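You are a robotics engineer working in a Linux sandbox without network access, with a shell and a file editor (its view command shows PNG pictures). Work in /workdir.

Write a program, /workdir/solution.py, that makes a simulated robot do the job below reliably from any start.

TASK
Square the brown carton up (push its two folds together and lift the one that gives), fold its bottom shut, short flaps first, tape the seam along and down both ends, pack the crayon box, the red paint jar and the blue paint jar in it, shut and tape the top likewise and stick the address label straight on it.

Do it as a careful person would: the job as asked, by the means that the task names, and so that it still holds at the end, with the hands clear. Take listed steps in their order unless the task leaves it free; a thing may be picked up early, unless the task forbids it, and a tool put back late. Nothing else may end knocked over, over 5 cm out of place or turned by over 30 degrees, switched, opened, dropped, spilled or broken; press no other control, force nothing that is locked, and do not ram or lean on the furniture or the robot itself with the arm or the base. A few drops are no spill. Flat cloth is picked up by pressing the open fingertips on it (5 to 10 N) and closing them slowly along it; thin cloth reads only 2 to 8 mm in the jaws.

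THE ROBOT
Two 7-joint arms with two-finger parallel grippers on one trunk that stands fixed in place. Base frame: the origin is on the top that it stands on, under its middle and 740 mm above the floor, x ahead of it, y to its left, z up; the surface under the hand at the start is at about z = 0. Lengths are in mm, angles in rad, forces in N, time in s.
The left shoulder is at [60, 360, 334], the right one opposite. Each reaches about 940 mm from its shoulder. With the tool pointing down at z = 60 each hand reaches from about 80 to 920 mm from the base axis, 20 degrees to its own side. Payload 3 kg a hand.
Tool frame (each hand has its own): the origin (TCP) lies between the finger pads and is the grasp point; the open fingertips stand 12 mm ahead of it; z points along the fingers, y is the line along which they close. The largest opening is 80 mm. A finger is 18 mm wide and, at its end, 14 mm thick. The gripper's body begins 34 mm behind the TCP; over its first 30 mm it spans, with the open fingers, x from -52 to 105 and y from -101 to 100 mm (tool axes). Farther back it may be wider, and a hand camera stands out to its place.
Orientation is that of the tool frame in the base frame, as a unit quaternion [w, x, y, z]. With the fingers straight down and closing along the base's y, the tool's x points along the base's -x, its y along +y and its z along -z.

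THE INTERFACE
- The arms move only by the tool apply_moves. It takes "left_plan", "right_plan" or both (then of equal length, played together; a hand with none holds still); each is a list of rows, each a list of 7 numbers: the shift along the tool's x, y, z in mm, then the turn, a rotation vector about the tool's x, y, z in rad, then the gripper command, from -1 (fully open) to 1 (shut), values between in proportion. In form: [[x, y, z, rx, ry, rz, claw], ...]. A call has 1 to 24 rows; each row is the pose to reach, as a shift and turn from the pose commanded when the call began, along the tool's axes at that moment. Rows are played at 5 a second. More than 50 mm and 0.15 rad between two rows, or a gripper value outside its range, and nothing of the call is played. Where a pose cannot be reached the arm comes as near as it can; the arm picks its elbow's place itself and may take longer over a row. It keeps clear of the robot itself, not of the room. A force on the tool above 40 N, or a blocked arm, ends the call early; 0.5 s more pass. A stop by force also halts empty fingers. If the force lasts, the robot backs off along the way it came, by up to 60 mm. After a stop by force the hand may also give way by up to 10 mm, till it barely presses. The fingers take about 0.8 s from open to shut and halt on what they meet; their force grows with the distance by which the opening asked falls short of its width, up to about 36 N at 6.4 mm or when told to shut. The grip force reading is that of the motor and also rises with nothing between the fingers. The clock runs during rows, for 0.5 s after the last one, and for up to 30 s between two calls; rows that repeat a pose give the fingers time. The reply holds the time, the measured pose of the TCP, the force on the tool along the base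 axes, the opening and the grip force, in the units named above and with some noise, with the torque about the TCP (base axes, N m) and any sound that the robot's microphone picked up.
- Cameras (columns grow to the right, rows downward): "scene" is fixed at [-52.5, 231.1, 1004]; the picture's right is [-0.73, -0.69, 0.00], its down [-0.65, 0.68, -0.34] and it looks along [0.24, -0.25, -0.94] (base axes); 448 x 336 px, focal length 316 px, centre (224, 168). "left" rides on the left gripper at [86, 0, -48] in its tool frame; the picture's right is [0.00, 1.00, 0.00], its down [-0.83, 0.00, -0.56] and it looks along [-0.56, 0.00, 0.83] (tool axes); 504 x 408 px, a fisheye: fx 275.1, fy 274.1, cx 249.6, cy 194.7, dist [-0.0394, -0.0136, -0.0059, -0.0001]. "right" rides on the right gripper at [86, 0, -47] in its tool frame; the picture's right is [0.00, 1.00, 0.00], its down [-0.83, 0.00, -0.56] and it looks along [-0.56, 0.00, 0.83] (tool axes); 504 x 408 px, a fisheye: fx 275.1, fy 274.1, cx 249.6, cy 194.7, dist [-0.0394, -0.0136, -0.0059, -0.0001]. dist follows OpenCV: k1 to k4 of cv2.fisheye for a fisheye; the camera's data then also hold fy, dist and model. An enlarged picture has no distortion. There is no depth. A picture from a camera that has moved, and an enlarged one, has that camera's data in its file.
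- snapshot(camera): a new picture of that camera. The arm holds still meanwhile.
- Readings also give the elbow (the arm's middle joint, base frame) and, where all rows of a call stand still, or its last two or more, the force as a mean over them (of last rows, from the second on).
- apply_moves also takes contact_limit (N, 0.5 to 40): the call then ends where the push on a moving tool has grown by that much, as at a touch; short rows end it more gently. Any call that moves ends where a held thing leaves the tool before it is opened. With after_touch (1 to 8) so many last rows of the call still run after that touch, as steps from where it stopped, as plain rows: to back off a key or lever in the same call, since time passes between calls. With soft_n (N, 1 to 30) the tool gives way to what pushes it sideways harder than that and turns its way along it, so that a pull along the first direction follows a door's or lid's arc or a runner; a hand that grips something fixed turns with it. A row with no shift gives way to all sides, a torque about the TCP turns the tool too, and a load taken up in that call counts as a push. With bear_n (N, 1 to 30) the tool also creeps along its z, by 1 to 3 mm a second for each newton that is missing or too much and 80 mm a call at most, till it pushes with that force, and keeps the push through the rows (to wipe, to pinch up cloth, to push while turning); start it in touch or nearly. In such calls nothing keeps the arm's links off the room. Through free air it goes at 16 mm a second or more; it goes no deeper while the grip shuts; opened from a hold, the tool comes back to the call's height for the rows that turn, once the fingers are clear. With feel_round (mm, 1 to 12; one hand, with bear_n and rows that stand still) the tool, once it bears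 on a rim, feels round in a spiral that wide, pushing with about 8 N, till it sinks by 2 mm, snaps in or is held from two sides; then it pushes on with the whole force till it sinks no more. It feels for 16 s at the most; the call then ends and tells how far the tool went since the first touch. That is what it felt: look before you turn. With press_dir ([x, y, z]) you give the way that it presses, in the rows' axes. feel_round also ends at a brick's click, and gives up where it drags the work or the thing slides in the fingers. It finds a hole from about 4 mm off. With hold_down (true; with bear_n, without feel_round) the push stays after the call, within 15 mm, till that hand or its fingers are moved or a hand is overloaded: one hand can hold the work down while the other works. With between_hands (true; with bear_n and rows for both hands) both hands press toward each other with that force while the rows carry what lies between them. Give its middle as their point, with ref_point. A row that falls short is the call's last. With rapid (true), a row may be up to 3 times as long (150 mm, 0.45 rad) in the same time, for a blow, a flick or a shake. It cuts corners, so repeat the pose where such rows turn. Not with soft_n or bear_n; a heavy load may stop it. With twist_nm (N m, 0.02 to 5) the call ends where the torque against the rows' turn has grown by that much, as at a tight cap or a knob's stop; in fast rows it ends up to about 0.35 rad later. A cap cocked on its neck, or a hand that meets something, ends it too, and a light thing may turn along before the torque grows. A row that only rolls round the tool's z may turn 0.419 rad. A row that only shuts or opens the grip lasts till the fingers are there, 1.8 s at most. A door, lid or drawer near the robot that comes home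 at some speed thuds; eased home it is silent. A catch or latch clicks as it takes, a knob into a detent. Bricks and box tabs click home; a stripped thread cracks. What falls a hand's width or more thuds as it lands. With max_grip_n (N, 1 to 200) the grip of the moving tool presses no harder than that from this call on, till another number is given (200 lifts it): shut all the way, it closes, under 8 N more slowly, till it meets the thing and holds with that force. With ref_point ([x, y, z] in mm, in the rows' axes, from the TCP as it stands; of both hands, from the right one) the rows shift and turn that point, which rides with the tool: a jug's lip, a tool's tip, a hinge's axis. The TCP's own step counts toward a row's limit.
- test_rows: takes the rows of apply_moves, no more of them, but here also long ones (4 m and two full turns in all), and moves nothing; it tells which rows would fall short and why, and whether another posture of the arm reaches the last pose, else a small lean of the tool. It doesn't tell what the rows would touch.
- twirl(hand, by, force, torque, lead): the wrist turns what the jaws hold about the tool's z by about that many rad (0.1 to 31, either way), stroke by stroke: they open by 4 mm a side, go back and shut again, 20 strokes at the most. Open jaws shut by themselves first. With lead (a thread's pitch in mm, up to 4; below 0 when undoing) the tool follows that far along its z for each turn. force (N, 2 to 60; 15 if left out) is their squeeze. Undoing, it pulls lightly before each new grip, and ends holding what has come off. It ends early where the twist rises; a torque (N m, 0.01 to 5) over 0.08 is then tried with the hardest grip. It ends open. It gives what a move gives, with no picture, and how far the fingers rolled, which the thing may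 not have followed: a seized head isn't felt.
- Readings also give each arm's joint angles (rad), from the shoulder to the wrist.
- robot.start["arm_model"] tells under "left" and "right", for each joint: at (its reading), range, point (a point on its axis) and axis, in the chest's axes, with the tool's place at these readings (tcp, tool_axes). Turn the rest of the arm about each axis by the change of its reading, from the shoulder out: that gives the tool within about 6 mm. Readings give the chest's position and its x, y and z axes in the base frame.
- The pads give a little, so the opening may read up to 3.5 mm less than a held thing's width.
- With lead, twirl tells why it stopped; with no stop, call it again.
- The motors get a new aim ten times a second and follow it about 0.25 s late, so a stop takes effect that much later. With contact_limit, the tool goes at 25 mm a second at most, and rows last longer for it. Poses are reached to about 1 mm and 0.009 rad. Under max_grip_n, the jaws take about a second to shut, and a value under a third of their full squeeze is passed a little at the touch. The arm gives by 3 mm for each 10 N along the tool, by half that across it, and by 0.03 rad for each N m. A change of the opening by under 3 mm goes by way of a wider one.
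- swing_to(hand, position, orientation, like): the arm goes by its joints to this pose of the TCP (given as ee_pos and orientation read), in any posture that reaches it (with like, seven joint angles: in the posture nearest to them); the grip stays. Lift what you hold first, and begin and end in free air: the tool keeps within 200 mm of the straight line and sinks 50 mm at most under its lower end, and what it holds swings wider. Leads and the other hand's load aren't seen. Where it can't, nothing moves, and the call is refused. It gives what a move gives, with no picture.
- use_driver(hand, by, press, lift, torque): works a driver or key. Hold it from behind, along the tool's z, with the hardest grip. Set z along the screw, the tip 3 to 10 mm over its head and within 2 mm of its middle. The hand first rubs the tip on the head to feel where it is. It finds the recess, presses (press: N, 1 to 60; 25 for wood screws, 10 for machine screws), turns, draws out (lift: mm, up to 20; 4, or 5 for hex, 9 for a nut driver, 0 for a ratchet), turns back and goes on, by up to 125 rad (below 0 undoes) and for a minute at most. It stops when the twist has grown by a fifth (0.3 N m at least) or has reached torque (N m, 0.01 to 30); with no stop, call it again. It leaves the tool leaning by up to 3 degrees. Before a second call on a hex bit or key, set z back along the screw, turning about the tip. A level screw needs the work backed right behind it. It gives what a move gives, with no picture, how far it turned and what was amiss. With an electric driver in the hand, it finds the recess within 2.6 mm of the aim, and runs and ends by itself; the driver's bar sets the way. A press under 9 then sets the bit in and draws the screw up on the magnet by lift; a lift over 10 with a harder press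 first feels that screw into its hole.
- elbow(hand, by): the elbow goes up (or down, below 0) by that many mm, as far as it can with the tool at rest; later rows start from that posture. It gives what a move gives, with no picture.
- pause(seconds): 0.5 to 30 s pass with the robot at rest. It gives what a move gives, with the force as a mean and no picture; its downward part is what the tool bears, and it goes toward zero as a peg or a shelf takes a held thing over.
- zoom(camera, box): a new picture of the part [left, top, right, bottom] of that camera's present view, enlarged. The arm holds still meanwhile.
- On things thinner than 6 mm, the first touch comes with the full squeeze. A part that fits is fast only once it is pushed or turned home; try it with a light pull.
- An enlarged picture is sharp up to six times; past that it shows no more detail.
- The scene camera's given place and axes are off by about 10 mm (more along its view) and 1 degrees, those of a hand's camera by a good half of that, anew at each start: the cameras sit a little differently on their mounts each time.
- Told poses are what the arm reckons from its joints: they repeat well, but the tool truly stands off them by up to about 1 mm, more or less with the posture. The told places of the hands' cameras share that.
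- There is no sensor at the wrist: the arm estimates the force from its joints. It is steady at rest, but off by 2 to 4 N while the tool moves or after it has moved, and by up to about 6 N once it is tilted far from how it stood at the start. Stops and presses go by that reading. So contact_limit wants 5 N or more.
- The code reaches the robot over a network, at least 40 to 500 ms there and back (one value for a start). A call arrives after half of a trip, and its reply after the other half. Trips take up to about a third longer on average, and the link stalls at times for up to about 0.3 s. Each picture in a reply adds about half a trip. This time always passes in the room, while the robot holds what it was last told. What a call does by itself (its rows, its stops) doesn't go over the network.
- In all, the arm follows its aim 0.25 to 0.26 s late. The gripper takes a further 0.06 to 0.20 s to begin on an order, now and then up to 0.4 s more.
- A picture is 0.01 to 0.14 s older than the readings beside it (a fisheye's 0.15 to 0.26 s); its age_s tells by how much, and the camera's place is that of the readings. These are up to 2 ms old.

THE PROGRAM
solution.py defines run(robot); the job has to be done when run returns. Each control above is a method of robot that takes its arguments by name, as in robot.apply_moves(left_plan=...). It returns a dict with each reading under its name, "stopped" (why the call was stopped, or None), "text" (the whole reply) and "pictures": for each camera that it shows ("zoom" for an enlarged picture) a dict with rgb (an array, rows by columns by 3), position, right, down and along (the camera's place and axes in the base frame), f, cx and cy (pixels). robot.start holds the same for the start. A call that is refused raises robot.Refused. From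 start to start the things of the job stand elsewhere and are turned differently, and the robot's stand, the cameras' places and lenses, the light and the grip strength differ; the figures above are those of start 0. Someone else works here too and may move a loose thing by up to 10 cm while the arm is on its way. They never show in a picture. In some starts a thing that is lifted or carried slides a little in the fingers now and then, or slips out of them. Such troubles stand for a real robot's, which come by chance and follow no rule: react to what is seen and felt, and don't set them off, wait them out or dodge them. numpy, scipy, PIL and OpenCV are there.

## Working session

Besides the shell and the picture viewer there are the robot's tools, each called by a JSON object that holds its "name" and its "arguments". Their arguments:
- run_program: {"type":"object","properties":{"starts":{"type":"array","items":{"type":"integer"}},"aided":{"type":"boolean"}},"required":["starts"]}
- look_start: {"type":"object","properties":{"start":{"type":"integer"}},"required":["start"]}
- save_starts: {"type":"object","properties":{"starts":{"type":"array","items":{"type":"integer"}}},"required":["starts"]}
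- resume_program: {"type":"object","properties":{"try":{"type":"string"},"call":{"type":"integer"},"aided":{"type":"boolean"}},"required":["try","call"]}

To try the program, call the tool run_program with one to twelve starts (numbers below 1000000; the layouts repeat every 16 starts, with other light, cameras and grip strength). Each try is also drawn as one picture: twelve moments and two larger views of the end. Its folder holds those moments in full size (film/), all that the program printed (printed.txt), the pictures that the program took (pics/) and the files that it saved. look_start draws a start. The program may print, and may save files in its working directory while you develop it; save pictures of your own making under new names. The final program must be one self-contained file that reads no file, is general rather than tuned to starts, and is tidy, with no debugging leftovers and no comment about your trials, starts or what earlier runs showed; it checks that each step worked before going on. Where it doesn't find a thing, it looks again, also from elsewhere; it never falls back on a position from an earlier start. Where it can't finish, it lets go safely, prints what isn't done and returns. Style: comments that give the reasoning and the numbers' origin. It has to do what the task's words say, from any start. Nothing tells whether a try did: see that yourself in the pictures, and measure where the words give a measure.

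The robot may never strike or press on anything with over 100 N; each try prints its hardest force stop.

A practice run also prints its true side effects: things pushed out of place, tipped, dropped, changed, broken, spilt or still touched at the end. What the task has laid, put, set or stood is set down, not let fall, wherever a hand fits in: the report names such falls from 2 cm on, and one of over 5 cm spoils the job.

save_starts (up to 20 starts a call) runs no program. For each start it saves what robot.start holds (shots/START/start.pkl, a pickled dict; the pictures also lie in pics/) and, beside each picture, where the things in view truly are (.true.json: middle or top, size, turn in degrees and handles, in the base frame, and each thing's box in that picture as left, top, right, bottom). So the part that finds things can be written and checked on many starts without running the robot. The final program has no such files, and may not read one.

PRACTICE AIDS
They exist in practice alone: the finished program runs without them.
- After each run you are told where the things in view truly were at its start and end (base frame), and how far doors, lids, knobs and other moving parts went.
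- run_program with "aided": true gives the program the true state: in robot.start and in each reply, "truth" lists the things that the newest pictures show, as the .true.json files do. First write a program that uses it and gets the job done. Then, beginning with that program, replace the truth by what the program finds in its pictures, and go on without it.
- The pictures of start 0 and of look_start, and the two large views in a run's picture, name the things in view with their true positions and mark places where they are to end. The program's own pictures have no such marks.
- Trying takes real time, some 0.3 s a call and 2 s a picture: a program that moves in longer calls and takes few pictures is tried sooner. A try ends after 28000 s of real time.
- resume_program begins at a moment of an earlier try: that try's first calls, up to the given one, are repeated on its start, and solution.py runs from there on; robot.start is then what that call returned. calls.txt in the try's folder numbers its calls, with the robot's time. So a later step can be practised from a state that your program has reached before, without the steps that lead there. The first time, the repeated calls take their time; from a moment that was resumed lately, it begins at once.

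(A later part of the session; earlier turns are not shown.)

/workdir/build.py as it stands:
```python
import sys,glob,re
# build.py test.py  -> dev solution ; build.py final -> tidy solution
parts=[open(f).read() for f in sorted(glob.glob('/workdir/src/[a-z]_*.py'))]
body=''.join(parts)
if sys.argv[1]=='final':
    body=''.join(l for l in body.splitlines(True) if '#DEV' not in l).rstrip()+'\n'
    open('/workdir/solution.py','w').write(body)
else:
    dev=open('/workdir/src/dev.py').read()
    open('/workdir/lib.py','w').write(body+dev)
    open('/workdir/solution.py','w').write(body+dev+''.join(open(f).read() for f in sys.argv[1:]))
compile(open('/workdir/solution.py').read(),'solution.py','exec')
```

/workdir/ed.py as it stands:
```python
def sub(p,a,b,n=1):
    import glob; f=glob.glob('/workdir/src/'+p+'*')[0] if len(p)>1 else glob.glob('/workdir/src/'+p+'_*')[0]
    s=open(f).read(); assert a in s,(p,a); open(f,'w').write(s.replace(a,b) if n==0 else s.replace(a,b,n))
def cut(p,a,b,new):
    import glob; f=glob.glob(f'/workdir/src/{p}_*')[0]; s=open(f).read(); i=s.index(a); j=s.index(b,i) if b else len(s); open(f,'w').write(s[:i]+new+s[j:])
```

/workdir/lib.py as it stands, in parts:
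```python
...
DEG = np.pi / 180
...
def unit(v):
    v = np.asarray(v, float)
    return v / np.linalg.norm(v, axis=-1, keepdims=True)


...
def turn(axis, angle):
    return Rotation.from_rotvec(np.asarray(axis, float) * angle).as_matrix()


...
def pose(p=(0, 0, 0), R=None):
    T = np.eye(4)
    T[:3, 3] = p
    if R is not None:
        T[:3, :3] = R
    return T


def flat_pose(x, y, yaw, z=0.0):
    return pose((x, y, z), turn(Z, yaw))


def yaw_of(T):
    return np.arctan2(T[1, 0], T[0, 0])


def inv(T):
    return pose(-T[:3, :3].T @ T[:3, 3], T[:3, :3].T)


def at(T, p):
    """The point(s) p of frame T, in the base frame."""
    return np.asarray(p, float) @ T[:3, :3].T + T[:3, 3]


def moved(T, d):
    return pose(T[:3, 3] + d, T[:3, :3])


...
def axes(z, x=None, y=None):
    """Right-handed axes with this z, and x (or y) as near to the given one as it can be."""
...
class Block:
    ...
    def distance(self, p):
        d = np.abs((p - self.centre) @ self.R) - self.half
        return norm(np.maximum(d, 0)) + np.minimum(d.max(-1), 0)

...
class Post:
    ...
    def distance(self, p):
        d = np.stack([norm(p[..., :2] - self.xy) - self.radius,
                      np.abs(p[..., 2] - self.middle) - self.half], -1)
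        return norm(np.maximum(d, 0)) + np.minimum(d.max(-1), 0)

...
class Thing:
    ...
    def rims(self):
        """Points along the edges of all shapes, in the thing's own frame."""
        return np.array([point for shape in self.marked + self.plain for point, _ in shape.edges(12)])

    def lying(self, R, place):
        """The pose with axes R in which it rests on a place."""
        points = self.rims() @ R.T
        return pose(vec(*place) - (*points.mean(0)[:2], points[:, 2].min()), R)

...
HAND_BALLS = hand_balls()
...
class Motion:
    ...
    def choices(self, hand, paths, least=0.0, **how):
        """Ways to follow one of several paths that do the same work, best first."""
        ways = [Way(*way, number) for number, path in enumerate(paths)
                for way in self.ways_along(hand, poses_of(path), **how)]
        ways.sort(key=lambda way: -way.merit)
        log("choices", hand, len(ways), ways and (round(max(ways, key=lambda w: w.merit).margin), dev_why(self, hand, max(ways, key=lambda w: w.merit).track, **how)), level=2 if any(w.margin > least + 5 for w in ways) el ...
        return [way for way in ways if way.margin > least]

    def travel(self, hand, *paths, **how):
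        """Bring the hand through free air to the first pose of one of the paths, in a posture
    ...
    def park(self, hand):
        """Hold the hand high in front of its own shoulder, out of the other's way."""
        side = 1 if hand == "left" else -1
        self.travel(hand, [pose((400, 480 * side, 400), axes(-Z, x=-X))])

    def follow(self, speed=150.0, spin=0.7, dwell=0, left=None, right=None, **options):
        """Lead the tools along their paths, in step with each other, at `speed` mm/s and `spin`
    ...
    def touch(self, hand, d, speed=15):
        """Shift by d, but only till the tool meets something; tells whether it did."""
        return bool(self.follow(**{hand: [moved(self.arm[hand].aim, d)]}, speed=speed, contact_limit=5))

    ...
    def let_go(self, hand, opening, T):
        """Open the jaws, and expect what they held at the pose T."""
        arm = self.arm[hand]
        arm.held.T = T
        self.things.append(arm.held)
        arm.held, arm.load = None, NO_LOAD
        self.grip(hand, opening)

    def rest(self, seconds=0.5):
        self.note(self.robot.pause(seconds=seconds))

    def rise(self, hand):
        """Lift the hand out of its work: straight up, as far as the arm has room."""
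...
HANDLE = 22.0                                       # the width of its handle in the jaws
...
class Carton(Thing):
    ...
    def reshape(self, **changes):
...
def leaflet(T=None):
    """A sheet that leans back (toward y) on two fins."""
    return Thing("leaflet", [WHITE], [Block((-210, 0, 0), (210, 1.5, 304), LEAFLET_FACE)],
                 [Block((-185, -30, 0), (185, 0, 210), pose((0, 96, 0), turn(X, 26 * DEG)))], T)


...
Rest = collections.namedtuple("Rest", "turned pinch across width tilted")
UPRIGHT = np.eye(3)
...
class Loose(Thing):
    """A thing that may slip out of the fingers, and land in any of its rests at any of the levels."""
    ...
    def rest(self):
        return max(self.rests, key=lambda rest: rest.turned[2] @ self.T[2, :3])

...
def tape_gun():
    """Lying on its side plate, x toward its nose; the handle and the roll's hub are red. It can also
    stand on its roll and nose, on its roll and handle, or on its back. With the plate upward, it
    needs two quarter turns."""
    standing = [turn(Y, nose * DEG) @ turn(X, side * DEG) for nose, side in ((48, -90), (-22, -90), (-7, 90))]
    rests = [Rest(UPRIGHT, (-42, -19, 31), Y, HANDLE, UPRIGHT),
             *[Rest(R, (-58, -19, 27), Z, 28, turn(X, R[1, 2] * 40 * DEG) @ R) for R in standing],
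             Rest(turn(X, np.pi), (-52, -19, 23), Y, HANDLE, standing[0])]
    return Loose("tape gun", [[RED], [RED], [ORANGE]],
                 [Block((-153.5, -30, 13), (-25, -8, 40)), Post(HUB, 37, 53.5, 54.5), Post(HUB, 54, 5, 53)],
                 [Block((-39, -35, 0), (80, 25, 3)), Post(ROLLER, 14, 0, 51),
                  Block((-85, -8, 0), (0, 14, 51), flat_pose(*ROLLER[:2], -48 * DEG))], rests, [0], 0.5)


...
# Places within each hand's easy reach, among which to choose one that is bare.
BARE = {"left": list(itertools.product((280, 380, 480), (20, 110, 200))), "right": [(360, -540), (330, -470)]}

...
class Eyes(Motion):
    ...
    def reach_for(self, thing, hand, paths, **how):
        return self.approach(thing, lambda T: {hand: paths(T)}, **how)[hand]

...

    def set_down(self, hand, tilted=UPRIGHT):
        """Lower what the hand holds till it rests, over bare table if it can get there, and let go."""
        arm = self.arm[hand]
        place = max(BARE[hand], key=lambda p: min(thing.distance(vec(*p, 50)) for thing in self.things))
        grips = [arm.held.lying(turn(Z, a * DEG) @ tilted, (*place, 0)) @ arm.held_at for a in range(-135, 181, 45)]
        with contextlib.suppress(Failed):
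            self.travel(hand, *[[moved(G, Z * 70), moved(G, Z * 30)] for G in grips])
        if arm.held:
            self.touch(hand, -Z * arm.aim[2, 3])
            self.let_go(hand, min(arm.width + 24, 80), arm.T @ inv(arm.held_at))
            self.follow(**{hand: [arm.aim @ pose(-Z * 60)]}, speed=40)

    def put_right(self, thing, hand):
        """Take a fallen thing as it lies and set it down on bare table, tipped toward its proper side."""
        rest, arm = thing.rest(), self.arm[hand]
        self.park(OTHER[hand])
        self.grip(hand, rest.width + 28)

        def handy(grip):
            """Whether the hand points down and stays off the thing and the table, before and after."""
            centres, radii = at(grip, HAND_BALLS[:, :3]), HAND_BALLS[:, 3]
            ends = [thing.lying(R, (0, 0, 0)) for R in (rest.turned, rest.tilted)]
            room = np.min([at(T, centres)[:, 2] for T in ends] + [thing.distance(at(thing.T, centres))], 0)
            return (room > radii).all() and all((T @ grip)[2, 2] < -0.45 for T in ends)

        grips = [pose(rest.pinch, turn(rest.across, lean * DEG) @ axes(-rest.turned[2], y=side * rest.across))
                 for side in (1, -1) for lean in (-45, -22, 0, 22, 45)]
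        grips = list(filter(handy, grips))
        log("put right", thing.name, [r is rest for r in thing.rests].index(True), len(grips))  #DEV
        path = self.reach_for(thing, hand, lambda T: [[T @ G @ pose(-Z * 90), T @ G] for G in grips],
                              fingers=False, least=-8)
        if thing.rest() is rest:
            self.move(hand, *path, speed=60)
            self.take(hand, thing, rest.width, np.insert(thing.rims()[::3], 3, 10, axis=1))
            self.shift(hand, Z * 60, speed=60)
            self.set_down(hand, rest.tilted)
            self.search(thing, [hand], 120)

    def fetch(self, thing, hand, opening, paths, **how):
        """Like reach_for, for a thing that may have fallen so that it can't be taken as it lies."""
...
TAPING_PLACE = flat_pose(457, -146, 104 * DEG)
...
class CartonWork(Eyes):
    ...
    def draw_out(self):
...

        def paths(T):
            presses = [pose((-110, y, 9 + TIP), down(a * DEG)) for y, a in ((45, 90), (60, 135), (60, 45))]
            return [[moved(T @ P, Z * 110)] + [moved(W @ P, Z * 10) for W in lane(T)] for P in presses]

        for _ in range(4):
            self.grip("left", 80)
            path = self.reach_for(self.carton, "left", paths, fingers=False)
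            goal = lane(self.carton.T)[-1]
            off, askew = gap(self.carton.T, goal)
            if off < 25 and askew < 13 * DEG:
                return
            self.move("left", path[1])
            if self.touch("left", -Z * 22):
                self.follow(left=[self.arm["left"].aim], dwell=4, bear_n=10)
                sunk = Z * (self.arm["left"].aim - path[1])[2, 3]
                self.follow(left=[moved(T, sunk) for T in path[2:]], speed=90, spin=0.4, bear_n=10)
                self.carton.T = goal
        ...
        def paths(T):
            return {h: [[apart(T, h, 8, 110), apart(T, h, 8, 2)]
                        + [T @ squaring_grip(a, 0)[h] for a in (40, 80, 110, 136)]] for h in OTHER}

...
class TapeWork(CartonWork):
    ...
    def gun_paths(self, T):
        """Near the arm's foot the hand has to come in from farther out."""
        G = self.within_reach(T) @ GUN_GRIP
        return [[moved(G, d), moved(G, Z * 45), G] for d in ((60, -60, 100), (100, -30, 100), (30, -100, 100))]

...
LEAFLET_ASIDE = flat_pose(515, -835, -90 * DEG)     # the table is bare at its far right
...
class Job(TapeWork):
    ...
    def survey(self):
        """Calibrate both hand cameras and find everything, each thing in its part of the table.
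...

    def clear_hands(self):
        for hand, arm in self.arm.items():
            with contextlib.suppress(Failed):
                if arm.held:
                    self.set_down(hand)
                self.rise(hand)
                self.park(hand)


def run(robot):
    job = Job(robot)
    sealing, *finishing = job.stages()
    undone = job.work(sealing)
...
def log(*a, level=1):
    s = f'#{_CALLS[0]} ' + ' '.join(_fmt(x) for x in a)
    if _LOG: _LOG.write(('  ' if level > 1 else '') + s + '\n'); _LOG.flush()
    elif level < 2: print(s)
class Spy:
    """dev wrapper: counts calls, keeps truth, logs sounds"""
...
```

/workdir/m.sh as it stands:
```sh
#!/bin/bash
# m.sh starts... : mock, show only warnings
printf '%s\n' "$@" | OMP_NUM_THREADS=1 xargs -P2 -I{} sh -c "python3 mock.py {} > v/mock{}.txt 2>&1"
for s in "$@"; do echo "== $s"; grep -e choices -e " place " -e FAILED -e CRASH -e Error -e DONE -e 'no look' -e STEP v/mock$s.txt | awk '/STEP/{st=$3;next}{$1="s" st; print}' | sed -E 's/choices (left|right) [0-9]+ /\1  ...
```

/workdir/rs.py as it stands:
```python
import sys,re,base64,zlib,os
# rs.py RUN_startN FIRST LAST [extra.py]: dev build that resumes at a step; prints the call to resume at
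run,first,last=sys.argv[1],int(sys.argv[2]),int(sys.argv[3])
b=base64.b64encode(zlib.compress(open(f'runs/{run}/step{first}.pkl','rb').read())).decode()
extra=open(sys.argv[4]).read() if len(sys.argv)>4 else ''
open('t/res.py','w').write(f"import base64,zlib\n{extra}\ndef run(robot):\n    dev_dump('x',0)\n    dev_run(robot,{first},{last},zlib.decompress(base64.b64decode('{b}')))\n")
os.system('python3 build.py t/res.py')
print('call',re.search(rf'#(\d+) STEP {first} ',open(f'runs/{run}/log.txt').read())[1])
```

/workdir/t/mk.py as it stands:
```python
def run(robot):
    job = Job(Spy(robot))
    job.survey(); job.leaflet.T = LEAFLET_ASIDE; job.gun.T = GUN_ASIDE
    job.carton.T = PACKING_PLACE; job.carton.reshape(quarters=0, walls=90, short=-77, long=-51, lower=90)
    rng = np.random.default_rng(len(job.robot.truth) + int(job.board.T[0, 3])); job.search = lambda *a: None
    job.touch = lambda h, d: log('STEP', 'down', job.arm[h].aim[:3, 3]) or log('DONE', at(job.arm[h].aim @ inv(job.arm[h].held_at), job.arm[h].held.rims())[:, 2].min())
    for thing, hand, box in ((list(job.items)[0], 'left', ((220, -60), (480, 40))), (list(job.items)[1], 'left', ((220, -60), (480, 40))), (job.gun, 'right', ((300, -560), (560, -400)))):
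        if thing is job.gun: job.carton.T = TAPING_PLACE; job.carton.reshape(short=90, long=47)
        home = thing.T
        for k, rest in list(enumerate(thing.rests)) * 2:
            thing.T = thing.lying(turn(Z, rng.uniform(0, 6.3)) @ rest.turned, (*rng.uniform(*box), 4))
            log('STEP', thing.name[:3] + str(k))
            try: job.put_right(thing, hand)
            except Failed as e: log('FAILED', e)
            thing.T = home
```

```bash
cd /workdir; cat > /tmp/e5.py <<'EOF'
from ed import *
cut('e','    standing = [turn(Y','    return Loose("tape gun"','''    nose, tail, back = (turn(Y, a * DEG) @ turn(X, b * DEG) for a, b in ((48, -90), (-22, -90), (-7, 90)))
    rests = [Rest(UPRIGHT, (-42, -19, 31), Y, HANDLE, UPRIGHT),
             Rest(nose, (-58, -19, 27), Z, 28, turn(X, 40 * DEG) @ nose),
             Rest(turn(X, 180 * DEG), (-52, -19, 23), Y, HANDLE, nose),
             Rest(tail, (-58, -19, 27), Z, 28, turn(X, 40 * DEG) @ tail),
             Rest(back, (37, 48, 29), Z, 50, turn(X, -40 * DEG) @ back)]
''')
sub('f','fingers=False, least=-8)','fingers=False, least=-20)')
EOF
PYTHONPATH=. python3 /tmp/e5.py; python3 build.py t/mk.py; ./m.sh 3 4 >/dev/null; for s in 3 4; do grep -v "DONE\|spot" v/mock$s.txt | cut -d' ' -f2- | sed 's/STEP //; s/put right [a-z ]* [0-9] /n/' | tr '\n' ';'; echo; done
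```

```text
cra0;n8;take crayon box 0.00;down [280.0 20.0 91.0];cra1;n6;take crayon box 0.00;down [280.0 9.68 112.4];cra2;n4;take crayon box 0.00;down [299.2 39.2 112.7];cra0;n8;take crayon box 0.00;down [280.0 20.0 91.0];cra1;n6;take crayon box 0.00;down [269.7 20.0 112.4];cra2;n4;take crayon box 0.00;down [299.2 39.2 112.7];red0;n8;take red paint jar 0.00;down [280.0 20.0 104.0];red1;n2;take red paint jar 0.00;down [281.5 21.6 95.8];red2;n2;take red paint jar 0.00;down [285.7 25.8 101.2];red0;n8;take red paint jar 0.00;down [280.0 20.0 104.0];red1;n2;take red paint jar 0.00;down [281.5 21.6 95.8];red2;n2;take red paint jar 0.00;down [285.7 25.8 101.2];tap0;n3;take tape gun 0.00;down [411.5 -462.4 101.0];tap1;n3;take tape gun 0.00;down [379.0 -529.6 195.5];tap2;n0;choices right 0 ();(most recent call last):; File "/workdir/mock.py", line 42, in <module>;   g['run'](m); print('mock ok',m.t,'s',m.n,'calls');   ~~~~~~~~^^^; File "/workdir/solution.py", line 2312, in run;   try: job.put_right(thing, hand);        ~~~~~~~~~~~~~^^^^^^^^^^^^^; File "/workdir/solution.py", line 1247, in put_right;   path = self.reach_for(thing, hand, lambda T: [[T @ G @ pose(-Z * 90), T @ G] for G in grips],;                         fingers=False, least=-20); File "/workdir/solution.py", line 1214, in reach_for;   return self.approach(thing, lambda T: {hand: paths(T)}, **how)[hand];          ~~~~~~~~~~~~~^^^^^^^^^^^^^^^^^^^^^^^^^^^^^^^^^^^^^^^^^^; File "/workdir/solution.py", line 1206, in approach;   chosen = {hand: self.travel(hand, *choices[hand], **how) for hand in choices};                   ~~~~~~~~~~~^^^^^^^^^^^^^^^^^^^^^^^^^^^^^; File "/workdir/solution.py", line 614, in travel;   raise Failed(f"the {hand} hand found no way to {np.round(poses_of(paths[0])[0][:3, 3])}");                                                                     ~~~~~^^^;tuple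 index out of range;
cra0;n8;take crayon box 0.00;down [280.0 20.0 91.0];cra1;n6;take crayon box 0.00;down [280.0 9.68 112.4];cra2;n4;take crayon box 0.00;down [299.2 39.2 112.7];cra0;n8;take crayon box 0.00;down [280.0 20.0 91.0];cra1;n6;take crayon box 0.00;down [290.3 20.0 112.4];cra2;n4;take crayon box 0.00;down [299.2 39.2 112.7];red0;n8;take red paint jar 0.00;down [280.0 19.9 104.0];red1;n2;take red paint jar 0.00;down [281.5 21.6 95.8];red2;n2;take red paint jar 0.00;down [285.7 25.8 101.2];red0;n8;take red paint jar 0.00;down [280.0 19.9 104.0];red1;n2;take red paint jar 0.00;down [281.5 21.6 95.8];red2;n2;take red paint jar 0.00;down [285.7 25.8 101.2];tap0;n3;take tape gun 0.00;down [411.5 -462.4 101.0];tap1;n3;take tape gun 0.00;down [379.0 -529.6 195.5];tap2;n0;choices right 0 ();(most recent call last):; File "/workdir/mock.py", line 42, in <module>;   g['run'](m); print('mock ok',m.t,'s',m.n,'calls');   ~~~~~~~~^^^; File "/workdir/solution.py", line 2312, in run;   try: job.put_right(thing, hand);        ~~~~~~~~~~~~~^^^^^^^^^^^^^; File "/workdir/solution.py", line 1247, in put_right;   path = self.reach_for(thing, hand, lambda T: [[T @ G @ pose(-Z * 90), T @ G] for G in grips],;                         fingers=False, least=-20); File "/workdir/solution.py", line 1214, in reach_for;   return self.approach(thing, lambda T: {hand: paths(T)}, **how)[hand];          ~~~~~~~~~~~~~^^^^^^^^^^^^^^^^^^^^^^^^^^^^^^^^^^^^^^^^^^; File "/workdir/solution.py", line 1206, in approach;   chosen = {hand: self.travel(hand, *choices[hand], **how) for hand in choices};                   ~~~~~~~~~~~^^^^^^^^^^^^^^^^^^^^^^^^^^^^^; File "/workdir/solution.py", line 614, in travel;   raise Failed(f"the {hand} hand found no way to {np.round(poses_of(paths[0])[0][:3, 3])}");                                                                     ~~~~~^^^;tuple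 index out of range;
```

```bash
cd /workdir; cat > /tmp/e5.py <<'EOF'
from ed import *
sub('f','(-45, -22, 0, 22, 45)','(-45, -30, -20, 0, 20, 30, 45)')
sub('f','< -0.45 for','< -0.35 for')
EOF
PYTHONPATH=. python3 /tmp/e5.py; python3 build.py t/mk.py; ./m.sh 3 4 >/dev/null; for s in 3 4; do grep -v "DONE\|spot\|take" v/mock$s.txt | cut -d' ' -f2- | sed 's/STEP //; s/put right [a-z ]* [0-9] /n/' | tr '\n' ';' | sed 's/.*red2//' | cut -c1-1200; echo; done
```

```text
;n4;down [285.7 25.8 101.2];tap0;n5;down [411.5 -462.4 101.0];tap1;n4;down [379.0 -529.6 195.5];tap2;n1;down [371.3 -507.3 208.1];tap3;n5;down [310.2 -563.2 117.4];tap4;n14;down [365.3 -460.3 164.5];tap0;n5;down [411.5 -462.4 101.0];tap1;n4;down [379.0 -529.6 195.5];tap2;n1;down [292.7 -511.3 208.1];tap3;n5;down [310.2 -563.2 117.4];tap4;n14;down [365.3 -460.3 164.5];ok 390.8999999999998 s 311 calls;

;n4;down [285.7 25.8 101.2];tap0;n5;down [411.5 -462.4 101.0];tap1;n4;down [379.0 -529.6 195.5];tap2;n1;choices right 57 (-94 room0@(0, 16)/4);FAILED the right hand found no way to [ 674. -443.  113.];tap3;n5;down [310.2 -563.2 117.4];tap4;n14;down [311.9 -501.8 164.5];tap0;n5;down [411.5 -462.4 101.0];tap1;n4;down [270.4 -519.0 195.5];tap2;n1;down [371.3 -507.3 208.1];tap3;n5;down [310.2 -563.2 117.4];tap4;n14;down [365.3 -460.3 164.5];ok 371.0999999999998 s 296 calls;
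```

```bash
cd /workdir; cat > /tmp/e5.py <<'EOF'
from ed import *
sub('f','[(360, -540), (330, -470)]','[(390, -470), (360, -540)]')
cut('f','        def handy(grip):','        if thing.rest() is rest:','''        def paths(T):
            """To the grips at which the hand points down and stays off the thing and the table."""
            ends = [thing.lying(R, (0, 0, 0)) for R in (rest.turned, tilted)]
            for side, lean in itertools.product((1, -1), (-45, -30, -20, 0, 20, 30, 45)):
                G = pose(rest.pinch, turn(rest.across, lean * DEG) @ axes(-rest.turned[2], y=side * rest.across))
                centres = at(G, HAND_BALLS[:, :3])
                room = [at(end, centres)[:, 2] for end in ends] + [thing.distance(at(thing.T, centres))]
                if (room > HAND_BALLS[:, 3]).all() and all((end @ G)[2, 2] < -0.35 for end in ends):
                    yield [T @ G @ pose(-Z * 90), T @ G]

        how, tilted = {"skip": [thing], "fingers": False, "least": -20}, rest.tilted
        if not self.choices(hand, paths(thing.T), **how):
            tilted = rest.turned        # first bring it within better reach
        log("put right", thing.name, [r is rest for r in thing.rests].index(True), tilted is rest.tilted)  #DEV
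        path = self.reach_for(thing, hand, lambda T: list(paths(T)), **how)
''')
EOF
PYTHONPATH=. python3 /tmp/e5.py
cat > t/mk.py <<'EOF'
def run(robot):
    job = Job(Spy(robot))
    job.survey(); job.leaflet.T = LEAFLET_ASIDE
    job.carton.T = TAPING_PLACE; job.carton.reshape(quarters=0, walls=90, short=90, long=47, lower=90)
    rng = np.random.default_rng(int(job.board.T[0, 3])); job.touch = lambda h, d: None
    g = job.gun
    def search(t, *a):
        r = t.rest(); R = t.T[:3, :3]
        if 0.3 < R[2, 2] < 0.9: R = turn(unit(np.cross(R[:, 2], Z)), np.arccos(R[2, 2])) @ R
        t.T = t.lying(R, (*at(t.T, t.rims()).mean(0)[:2], 0))
    job.search = search
    for k in (0,) * 14 + (1, 2, 2) * 4:
        g.T = g.lying(turn(Z, rng.uniform(0, 6.3)) @ g.rests[k].turned, (*rng.uniform((250, -560), (600, -380)), 0))
        log('STEP', k, g.T[:2, 3].round(), round(yaw_of(g.T) / DEG))
        try: job.fetch(g, "right", 80, job.gun_paths, least=-8, fingers=False)
        except Failed as e: log('FAILED', e)
EOF
python3 build.py t/mk.py; ./m.sh 3 4 >/dev/null; for s in 3 4; do grep -v "DONE\|spot\|take " v/mock$s.txt | cut -d' ' -f2- | sed -E 's/STEP /\n/; s/put right tape gun/PR/; s/choices right [0-9]+ //; s/@.*//' | tr '\n' ';' | cut -c1-2500; echo; done
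```

```text
;0 [383.0 -560.0] 114;(-25 leaflet;PR 0 True;(-21 leaflet;PR 0 True;(-27 leaflet;PR 0 True;(-27 leaflet;PR 0 True;FAILED the tape gun would not lie so that it can be taken;;0 [306.0 -493.0] 76;;0 [411.0 -426.0] 99;;0 [532.0 -479.0] -102;;0 [499.0 -421.0] 87;;0 [362.0 -513.0] 36;;0 [387.0 -430.0] -53;;0 [282.0 -343.0] -81;;0 [278.0 -344.0] -74;;0 [432.0 -466.0] -74;;0 [545.0 -444.0] -170;(-47 room0;PR 0 True;;0 [447.0 -460.0] 52;(-19 leaflet;PR 0 True;(-21 leaflet;PR 0 True;(-27 leaflet;PR 0 True;(-27 leaflet;PR 0 True;FAILED the tape gun would not lie so that it can be taken;;0 [567.0 -524.0] -120;;0 [264.0 -363.0] -19;();();PR 0 True;();FAILED the right hand found no way to [ 219. -367.  121.];;1 [521.0 -391.0] 134;PR 1 True;(-23 leaflet;PR 0 True;(-27 leaflet;PR 0 True;(-27 leaflet;PR 0 True;FAILED the tape gun would not lie so that it can be taken;;2 [577.0 -512.0] 93;(-47 leaflet;PR 2 False;PR 1 True;;2 [426.0 -566.0] 133;(-54 leaflet;PR 2 False;PR 1 True;(-23 leaflet;PR 0 True;(-27 leaflet;PR 0 True;FAILED the tape gun would not lie so that it can be taken;;1 [532.0 -448.0] -29;PR 1 True;;2 [414.0 -500.0] -175;PR 2 True;PR 1 True;;2 [418.0 -549.0] 131;(-47 leaflet;PR 2 False;(-15 leaflet;PR 1 True;;1 [301.0 -438.0] -161;PR 1 True;;2 [327.0 -548.0] 13;PR 2 True;PR 1 True;;2 [489.0 -460.0] -38;PR 2 True;PR 1 True;;1 [330.0 -434.0] 10;PR 1 True;(-18 leaflet;PR 0 True;(-27 leaflet;PR 0 True;(-27 leaflet;PR 0 True;FAILED the tape gun would not lie so that it can be taken;;2 [444.0 -498.0] 14;PR 2 True;PR 1 True;;2 [342.0 -501.0] -177;PR 2 True;PR 1 True;ok 722.5000000000011 s 592 calls;

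;0 [420.0 -551.0] 111;(-40 leaflet;PR 0 True;(-27 leaflet;PR 0 True;(-27 leaflet;PR 0 True;(-27 leaflet;PR 0 True;FAILED the tape gun would not lie so that it can be taken;;0 [444.0 -566.0] 94;(-34 leaflet;PR 0 True;(-21 leaflet;PR 0 True;(-27 leaflet;PR 0 True;(-27 leaflet;PR 0 True;FAILED the tape gun would not lie so that it can be taken;;0 [402.0 -479.0] 79;(-16 leaflet;PR 0 True;(-27 leaflet;PR 0 True;(-27 leaflet;PR 0 True;(-27 leaflet;PR 0 True;FAILED the tape gun would not lie so that it can be taken;;0 [483.0 -345.0] -75;(-33 carton;PR 0 True;;0 [478.0 -435.0] -67;;0 [383.0 -475.0] 9;;0 [429.0 -471.0] -44;;0 [275.0 -469.0] -54;(-35 self;PR 0 True;;0 [211.0 -382.0] 2;();();PR 0 True;();FAILED the right hand found no way to [ 170. -402.  121.];;0 [536.0 -531.0] 115;(-20 leaflet;PR 0 True;(-21 leaflet;PR 0 True;(-27 leaflet;PR 0 True;(-27 leaflet;PR 0 True;FAILED the tape gun would not lie so that it can be taken;;0 [430.0 -511.0] -67;;0 [250.0 -498.0] 28;;0 [585.0 -498.0] -67;;0 [453.0 -461.0] -162;;1 [497.0 -458.0] -64;PR 1 True;;2 [513.0 -451.0] -53;PR 2 True;PR 1 True;;2 [596.0 -420.0] -122;(-42 room0;PR 2 False;PR 1 True;(-18 leaflet;PR 0 True;(-27 leaflet;PR 0 True;FAILED the tape gun would not lie so that it can be taken;;1 [450.0 -516.0] -72;PR 1 True;;2 [568.0 -525.0] -166;(-98 room0;PR 2 False;PR 1 True;;2 [463.0 -429.0] -171;PR 2 True;PR 1 True;;1 [335.0 -468.0] 22;PR 1 True;(-18 leaflet;PR 0 True;(-27 leaflet;PR 0 True;(-27 leaflet;PR 0 True;FAILED the tape gun would not lie so that it can be taken;;2 [324.0 -351.0] -95;(-18 carton;PR 2 True;(-18 carton;PR 1 True;;2 [603.0 -542.0] 139;(-68 room0;PR 2 False;(-15 leaflet;PR 1 True;;1 [318.0 -507.0] -88;PR 1 True;;2 [564.0 -482.0] 124;PR 2 True;PR 1 True;;2 [417.0 -472.0] -110;PR 2 True;PR 1 True;ok 816.1000000000018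 s 667 calls;
```

```bash
cd /workdir; cat > /tmp/e5.py <<'EOF'
from ed import *
cut('f','        grips = [arm.held.lying(turn(Z, a','    def put_right','''        grips = [arm.held.lying(turn(Z, a * DEG) @ tilted, (*place, 0)) @ arm.held_at
                 for a in (-30, 0, -60, -100, 45, -140, 90, 135, 180)]      # best first, for the tape gun
        for path in ([moved(G, Z * 70), moved(G, Z * 30)] for G in grips):
            if self.choices(hand, [path], 5):
                self.travel(hand, path)
                break
        self.lower(hand)

''')
sub('f','''    def set_down(self, hand, tilted=UPRIGHT):
        """Lower what the hand holds till it rests, over bare table if it can get there, and let go."""''','''    def lower(self, hand):
        """Lower what the hand holds till it rests, let go, and draw the fingers away."""
        arm = self.arm[hand]
        self.touch(hand, -Z * arm.aim[2, 3])
        self.let_go(hand, min(arm.width + 24, 80), arm.T @ inv(arm.held_at))
        self.follow(**{hand: [arm.aim @ pose(-Z * 60)]}, speed=40)

    def set_down(self, hand, tilted=UPRIGHT):
        """Put down what the hand holds, with these axes and on bare table if it can get there."""''')
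sub('f','self.set_down(hand, rest.tilted)','self.set_down(hand, tilted)')
sub('h','''        return [[moved(G, d), moved(G, Z * 45), G] for d in ((60, -60, 100), (100, -30, 100), (30, -100, 100))]''','''        return [[moved(G, (*d, 100)), moved(G, Z * 45), G] for d in ((60, -60), (100, -30), (30, -100), (0, 0))]''')
cut('i','    def clear_hands','def run(robot)','''    def clear_hands(self):
        for hand, arm in self.arm.items():
            for action in (self.set_down, self.lower):
                with contextlib.suppress(Failed):
                    if arm.held:
                        action(hand)
            with contextlib.suppress(Failed):
                self.rise(hand)
                self.park(hand)


''')
EOF
PYTHONPATH=. python3 /tmp/e5.py
python3 build.py t/mk.py; ./m.sh 3 4 >/dev/null; for s in 3 4; do grep -v "DONE\|spot\|take " v/mock$s.txt | cut -d' ' -f2- | sed -E 's/STEP ([0-9]).*/|\1/; s/put right tape gun/PR/; s/choices right [0-9]+ //; s/@.*//' | tr '\n' ';' | cut -c1-1500; echo; done
cat > t/x2.py <<'EOF'
def dev_setup(job):
    box = list(job.items)[0]; box.T = flat_pose(400, -35, -1.2, 6); job.fallen = box, ['left']
EOF
python3 rs.py 062_start135 8 10 t/x2.py
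```

```text
|0;(-16 leaflet;PR 0 True;|0;|0;|0;|0;|0;|0;|0;|0;|0;|0;(-17 room0;PR 0 True;|0;|0;|0;();();PR 0 True;();FAILED the right hand found no way to [ 219. -367.  121.];|1;PR 1 True;|2;(-47 leaflet;PR 2 False;();PR 2 False;();PR 2 False;();PR 2 False;FAILED the tape gun would not lie so that it can be taken;|2;(-54 leaflet;PR 2 False;();PR 2 False;();PR 2 False;();PR 2 False;FAILED the tape gun would not lie so that it can be taken;|1;PR 1 True;|2;PR 2 True;(9 joint;PR 1 True;|2;(-47 leaflet;PR 2 False;(-15 leaflet;();PR 2 False;();PR 2 False;();PR 2 False;FAILED the tape gun would not lie so that it can be taken;|1;PR 1 True;|2;PR 2 True;(9 joint;PR 1 True;|2;PR 2 True;(9 joint;PR 1 True;|1;PR 1 True;|2;PR 2 True;(9 joint;PR 1 True;|2;PR 2 True;(7 joint;PR 1 True;ok 637.0000000000005 s 514 calls;

|0;(-40 leaflet;PR 0 True;|0;(-31 leaflet;PR 0 True;|0;|0;(-33 carton;PR 0 True;|0;|0;|0;|0;(-35 self;PR 0 True;|0;();();PR 0 True;();FAILED the right hand found no way to [ 170. -402.  121.];|0;(-20 leaflet;PR 0 True;|0;|0;|0;|0;|1;PR 1 True;|2;PR 2 True;(8 joint;PR 1 True;|2;(-42 room0;PR 2 False;();PR 2 False;();PR 2 False;();PR 2 False;FAILED the tape gun would not lie so that it can be taken;|1;PR 1 True;|2;(-98 room0;PR 2 False;();PR 2 False;();PR 2 False;();PR 2 False;FAILED the tape gun would not lie so that it can be taken;|2;PR 2 True;(8 joint;PR 1 True;|1;PR 1 True;|2;(-18 carton;PR 2 True;(-18 carton;(7 joint;PR 1 True;|2;(-68 room0;PR 2 False;(-15 leaflet;();PR 2 False;();PR 2 False;();PR 2 False;FAILED the tape gun would not lie so that it can be taken;|1;PR 1 True;|2;PR 2 True;(9 joint;PR 1 True;|2;PR 2 True;(8 joint;PR 1 True;ok 726.3000000000011 s 580 calls;

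call 255
```

{"name": "resume_program", "arguments": {"try": "062_start135", "call": 266, "aided": true}}

```text
start 135: the program ran to its end; ended at 755 s after 46 calls; force stops 0; side effects: parcel crayons was dropped, not set down; picture: runs/064_start135/film.png
truly, at the start (base frame, mm): crayon box middle [348.0, 145.0, 17.0], turned 21.0 degrees; brown carton inside top [81.0, -87.0, 74.0], turned -88.0 degrees; paint jar middle [278.0, 213.0, 26.0], turned 18.0 degrees; paint jar middle [364.0, 241.0, 26.0], turned 18.0 degrees; address label middle [27.0, 177.0, 75.0], turned -113.0 degrees; carton leaflet middle [492.0, -173.0, 133.0], turned -92.0 degrees; purple painting shirt middle [370.0, 541.0, 6.0], its own corners (two of the hem, then the upper outer ends) [[203.0, 310.0, 8.0], [536.0, 310.0, 3.0], [622.0, 655.0, 3.0], [118.0, 655.0, 8.0]], the middle of its top edge [370.0, 744.0, 6.0], 100% lying open; orange painting shirt middle [330.0, 541.0, 2.0], its own corners (two of the hem, then the upper outer ends) [[163.0, 310.0, 2.0], [497.0, 310.0, 2.0], [582.0, 656.0, 2.0], [78.0, 656.0, 3.0]], the middle of its top edge [330.0, 744.0, 2.0], 100% lying open
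truly, at the end (base frame, mm): brown carton middle [502.0, -209.0, 50.0], turned -73.0 degrees; crayon box middle [427.0, -282.0, 33.0], turned 11.0 degrees; brown carton inside top [433.0, -229.0, 8.0], turned -73.0 degrees; paint jar middle [399.0, -221.0, 26.0], turned 68.0 degrees; paint jar middle [459.0, -205.0, 26.0], turned -133.0 degrees; address label middle [27.0, 177.0, 75.0], turned -113.0 degrees; brown carton right top flap middle [472.0, -359.0, 103.0], turned to -76.2 degrees (shut 90.0, open 0.0); brown carton back top flap middle [337.0, -256.0, 120.0], turned to -51.9 degrees (shut 90.0, open 0.0); brown carton right wall middle [462.0, -326.0, 50.0], turned to 90.8 degrees (shut 90.0, open 0.0); red tape gun middle [252.0, -552.0, 29.0], turned 10.0 degrees; purple painting shirt middle [370.0, 541.0, 6.0], its own corners (two of the hem, then the upper outer ends) [[203.0, 310.0, 8.0], [536.0, 310.0, 3.0], [622.0, 655.0, 3.0], [118.0, 655.0, 8.0]], the middle of its top edge [370.0, 744.0, 6.0], 100% lying open; orange painting shirt middle [330.0, 541.0, 2.0], its own corners (two of the hem, then the upper outer ends) [[163.0, 310.0, 2.0], [497.0, 310.0, 2.0], [582.0, 656.0, 2.0], [78.0, 656.0, 3.0]], the middle of its top edge [330.0, 744.0, 2.0], 100% lying open; brown carton front top flap middle [528.0, -200.0, 120.0], turned to -51.5 degrees (shut 90.0, open 0.0); brown carton back wall middle [364.0, -248.0, 50.0], turned to 89.2 degrees (shut 90.0, open 0.0); brown carton right bottom flap middle [452.0, -292.0, 6.0], turned to 89.8 degrees (shut 90.0, open 0.0)
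truly, parts that move: brown carton back top flap turns from 90 (shut) to 0 (open) degrees: -52 at the start, -52 to -51.9 on the way, -51.9 at the end; brown carton back wall turns from 90 (shut) to 0 (open) degrees: 89.2 at the start, 89.2 to 89.2 on the way, 89.2 at the end; brown carton left top flap turns from 90 (shut) to 0 (open) degrees: -78.1 at the start, -78.1 to -78 on the way, -78 at the end; brown carton front top flap turns from 90 (shut) to 0 (open) degrees: -51.6 at the start, -51.6 to -51.5 on the way, -51.5 at the end; brown carton left wall turns from 90 (shut) to 0 (open) degrees: 90.8 at the start, 90.8 to 90.8 on the way, 90.8 at the end; brown carton right top flap turns from 90 (shut) to 0 (open) degrees: -76.3 at the start, -76.3 to -76.2 on the way, -76.2 at the end; brown carton right wall turns from 90 (shut) to 0 (open) degrees: 90.8 at the start, 90.8 to 90.8 on the way, 90.8 at the end; brown carton back bottom flap turns from 90 (shut) to 0 (open) degrees: 90 at the start, 90 to 90 on the way, 90 at the end
```

```bash
cd /workdir && ls && wc src/*.py
```

```text
a.py
a2.py
build.py
ca.py
cam.py
cb.py
cc.py
cd.py
ce.py
ed.py
ev.py
fa.py
fb.py
ft.py
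g1.py
g2.py
g3.py
g4.py
g5.py
hb.py
hd.py
last.sh
lb.py
lg.py
lib.py
m.sh
mock.py
mont.py
pics
rs.py
runs
s1.py
s10.py
s11.py
s12.py
s13.py
s14.py
s15.py
s16.py
s17.py
s18.py
s19.py
s2.py
s20.py
s3.py
s4.py
s5.py
s6.py
s7.py
s8.py
s9.py
shots
solution.py
sp.py
src
src_054
src_056
src_059
src_062
src_probe
start0
t
tl.py
tp.py
tr.py
v
v1.py
vw.py
wa.py
wa2.py
ws.py
   244   1097   8050 src/a_geom.py
   118    892   6068 src/b_kin.py
    20     57    919 src/base0.py
   387   2510  20474 src/c_motion.py
   214   1557  11417 src/d_view.py
   131   1026   7976 src/dev.py
   132   1027   6750 src/e_things.py
   199   1279  10657 src/f_eyes.py
   358   2720  20654 src/g_carton.py
   221   1549  11949 src/h_tape.py
   306   1968  16627 src/i_job.py
  2330  15682 121541 total
```

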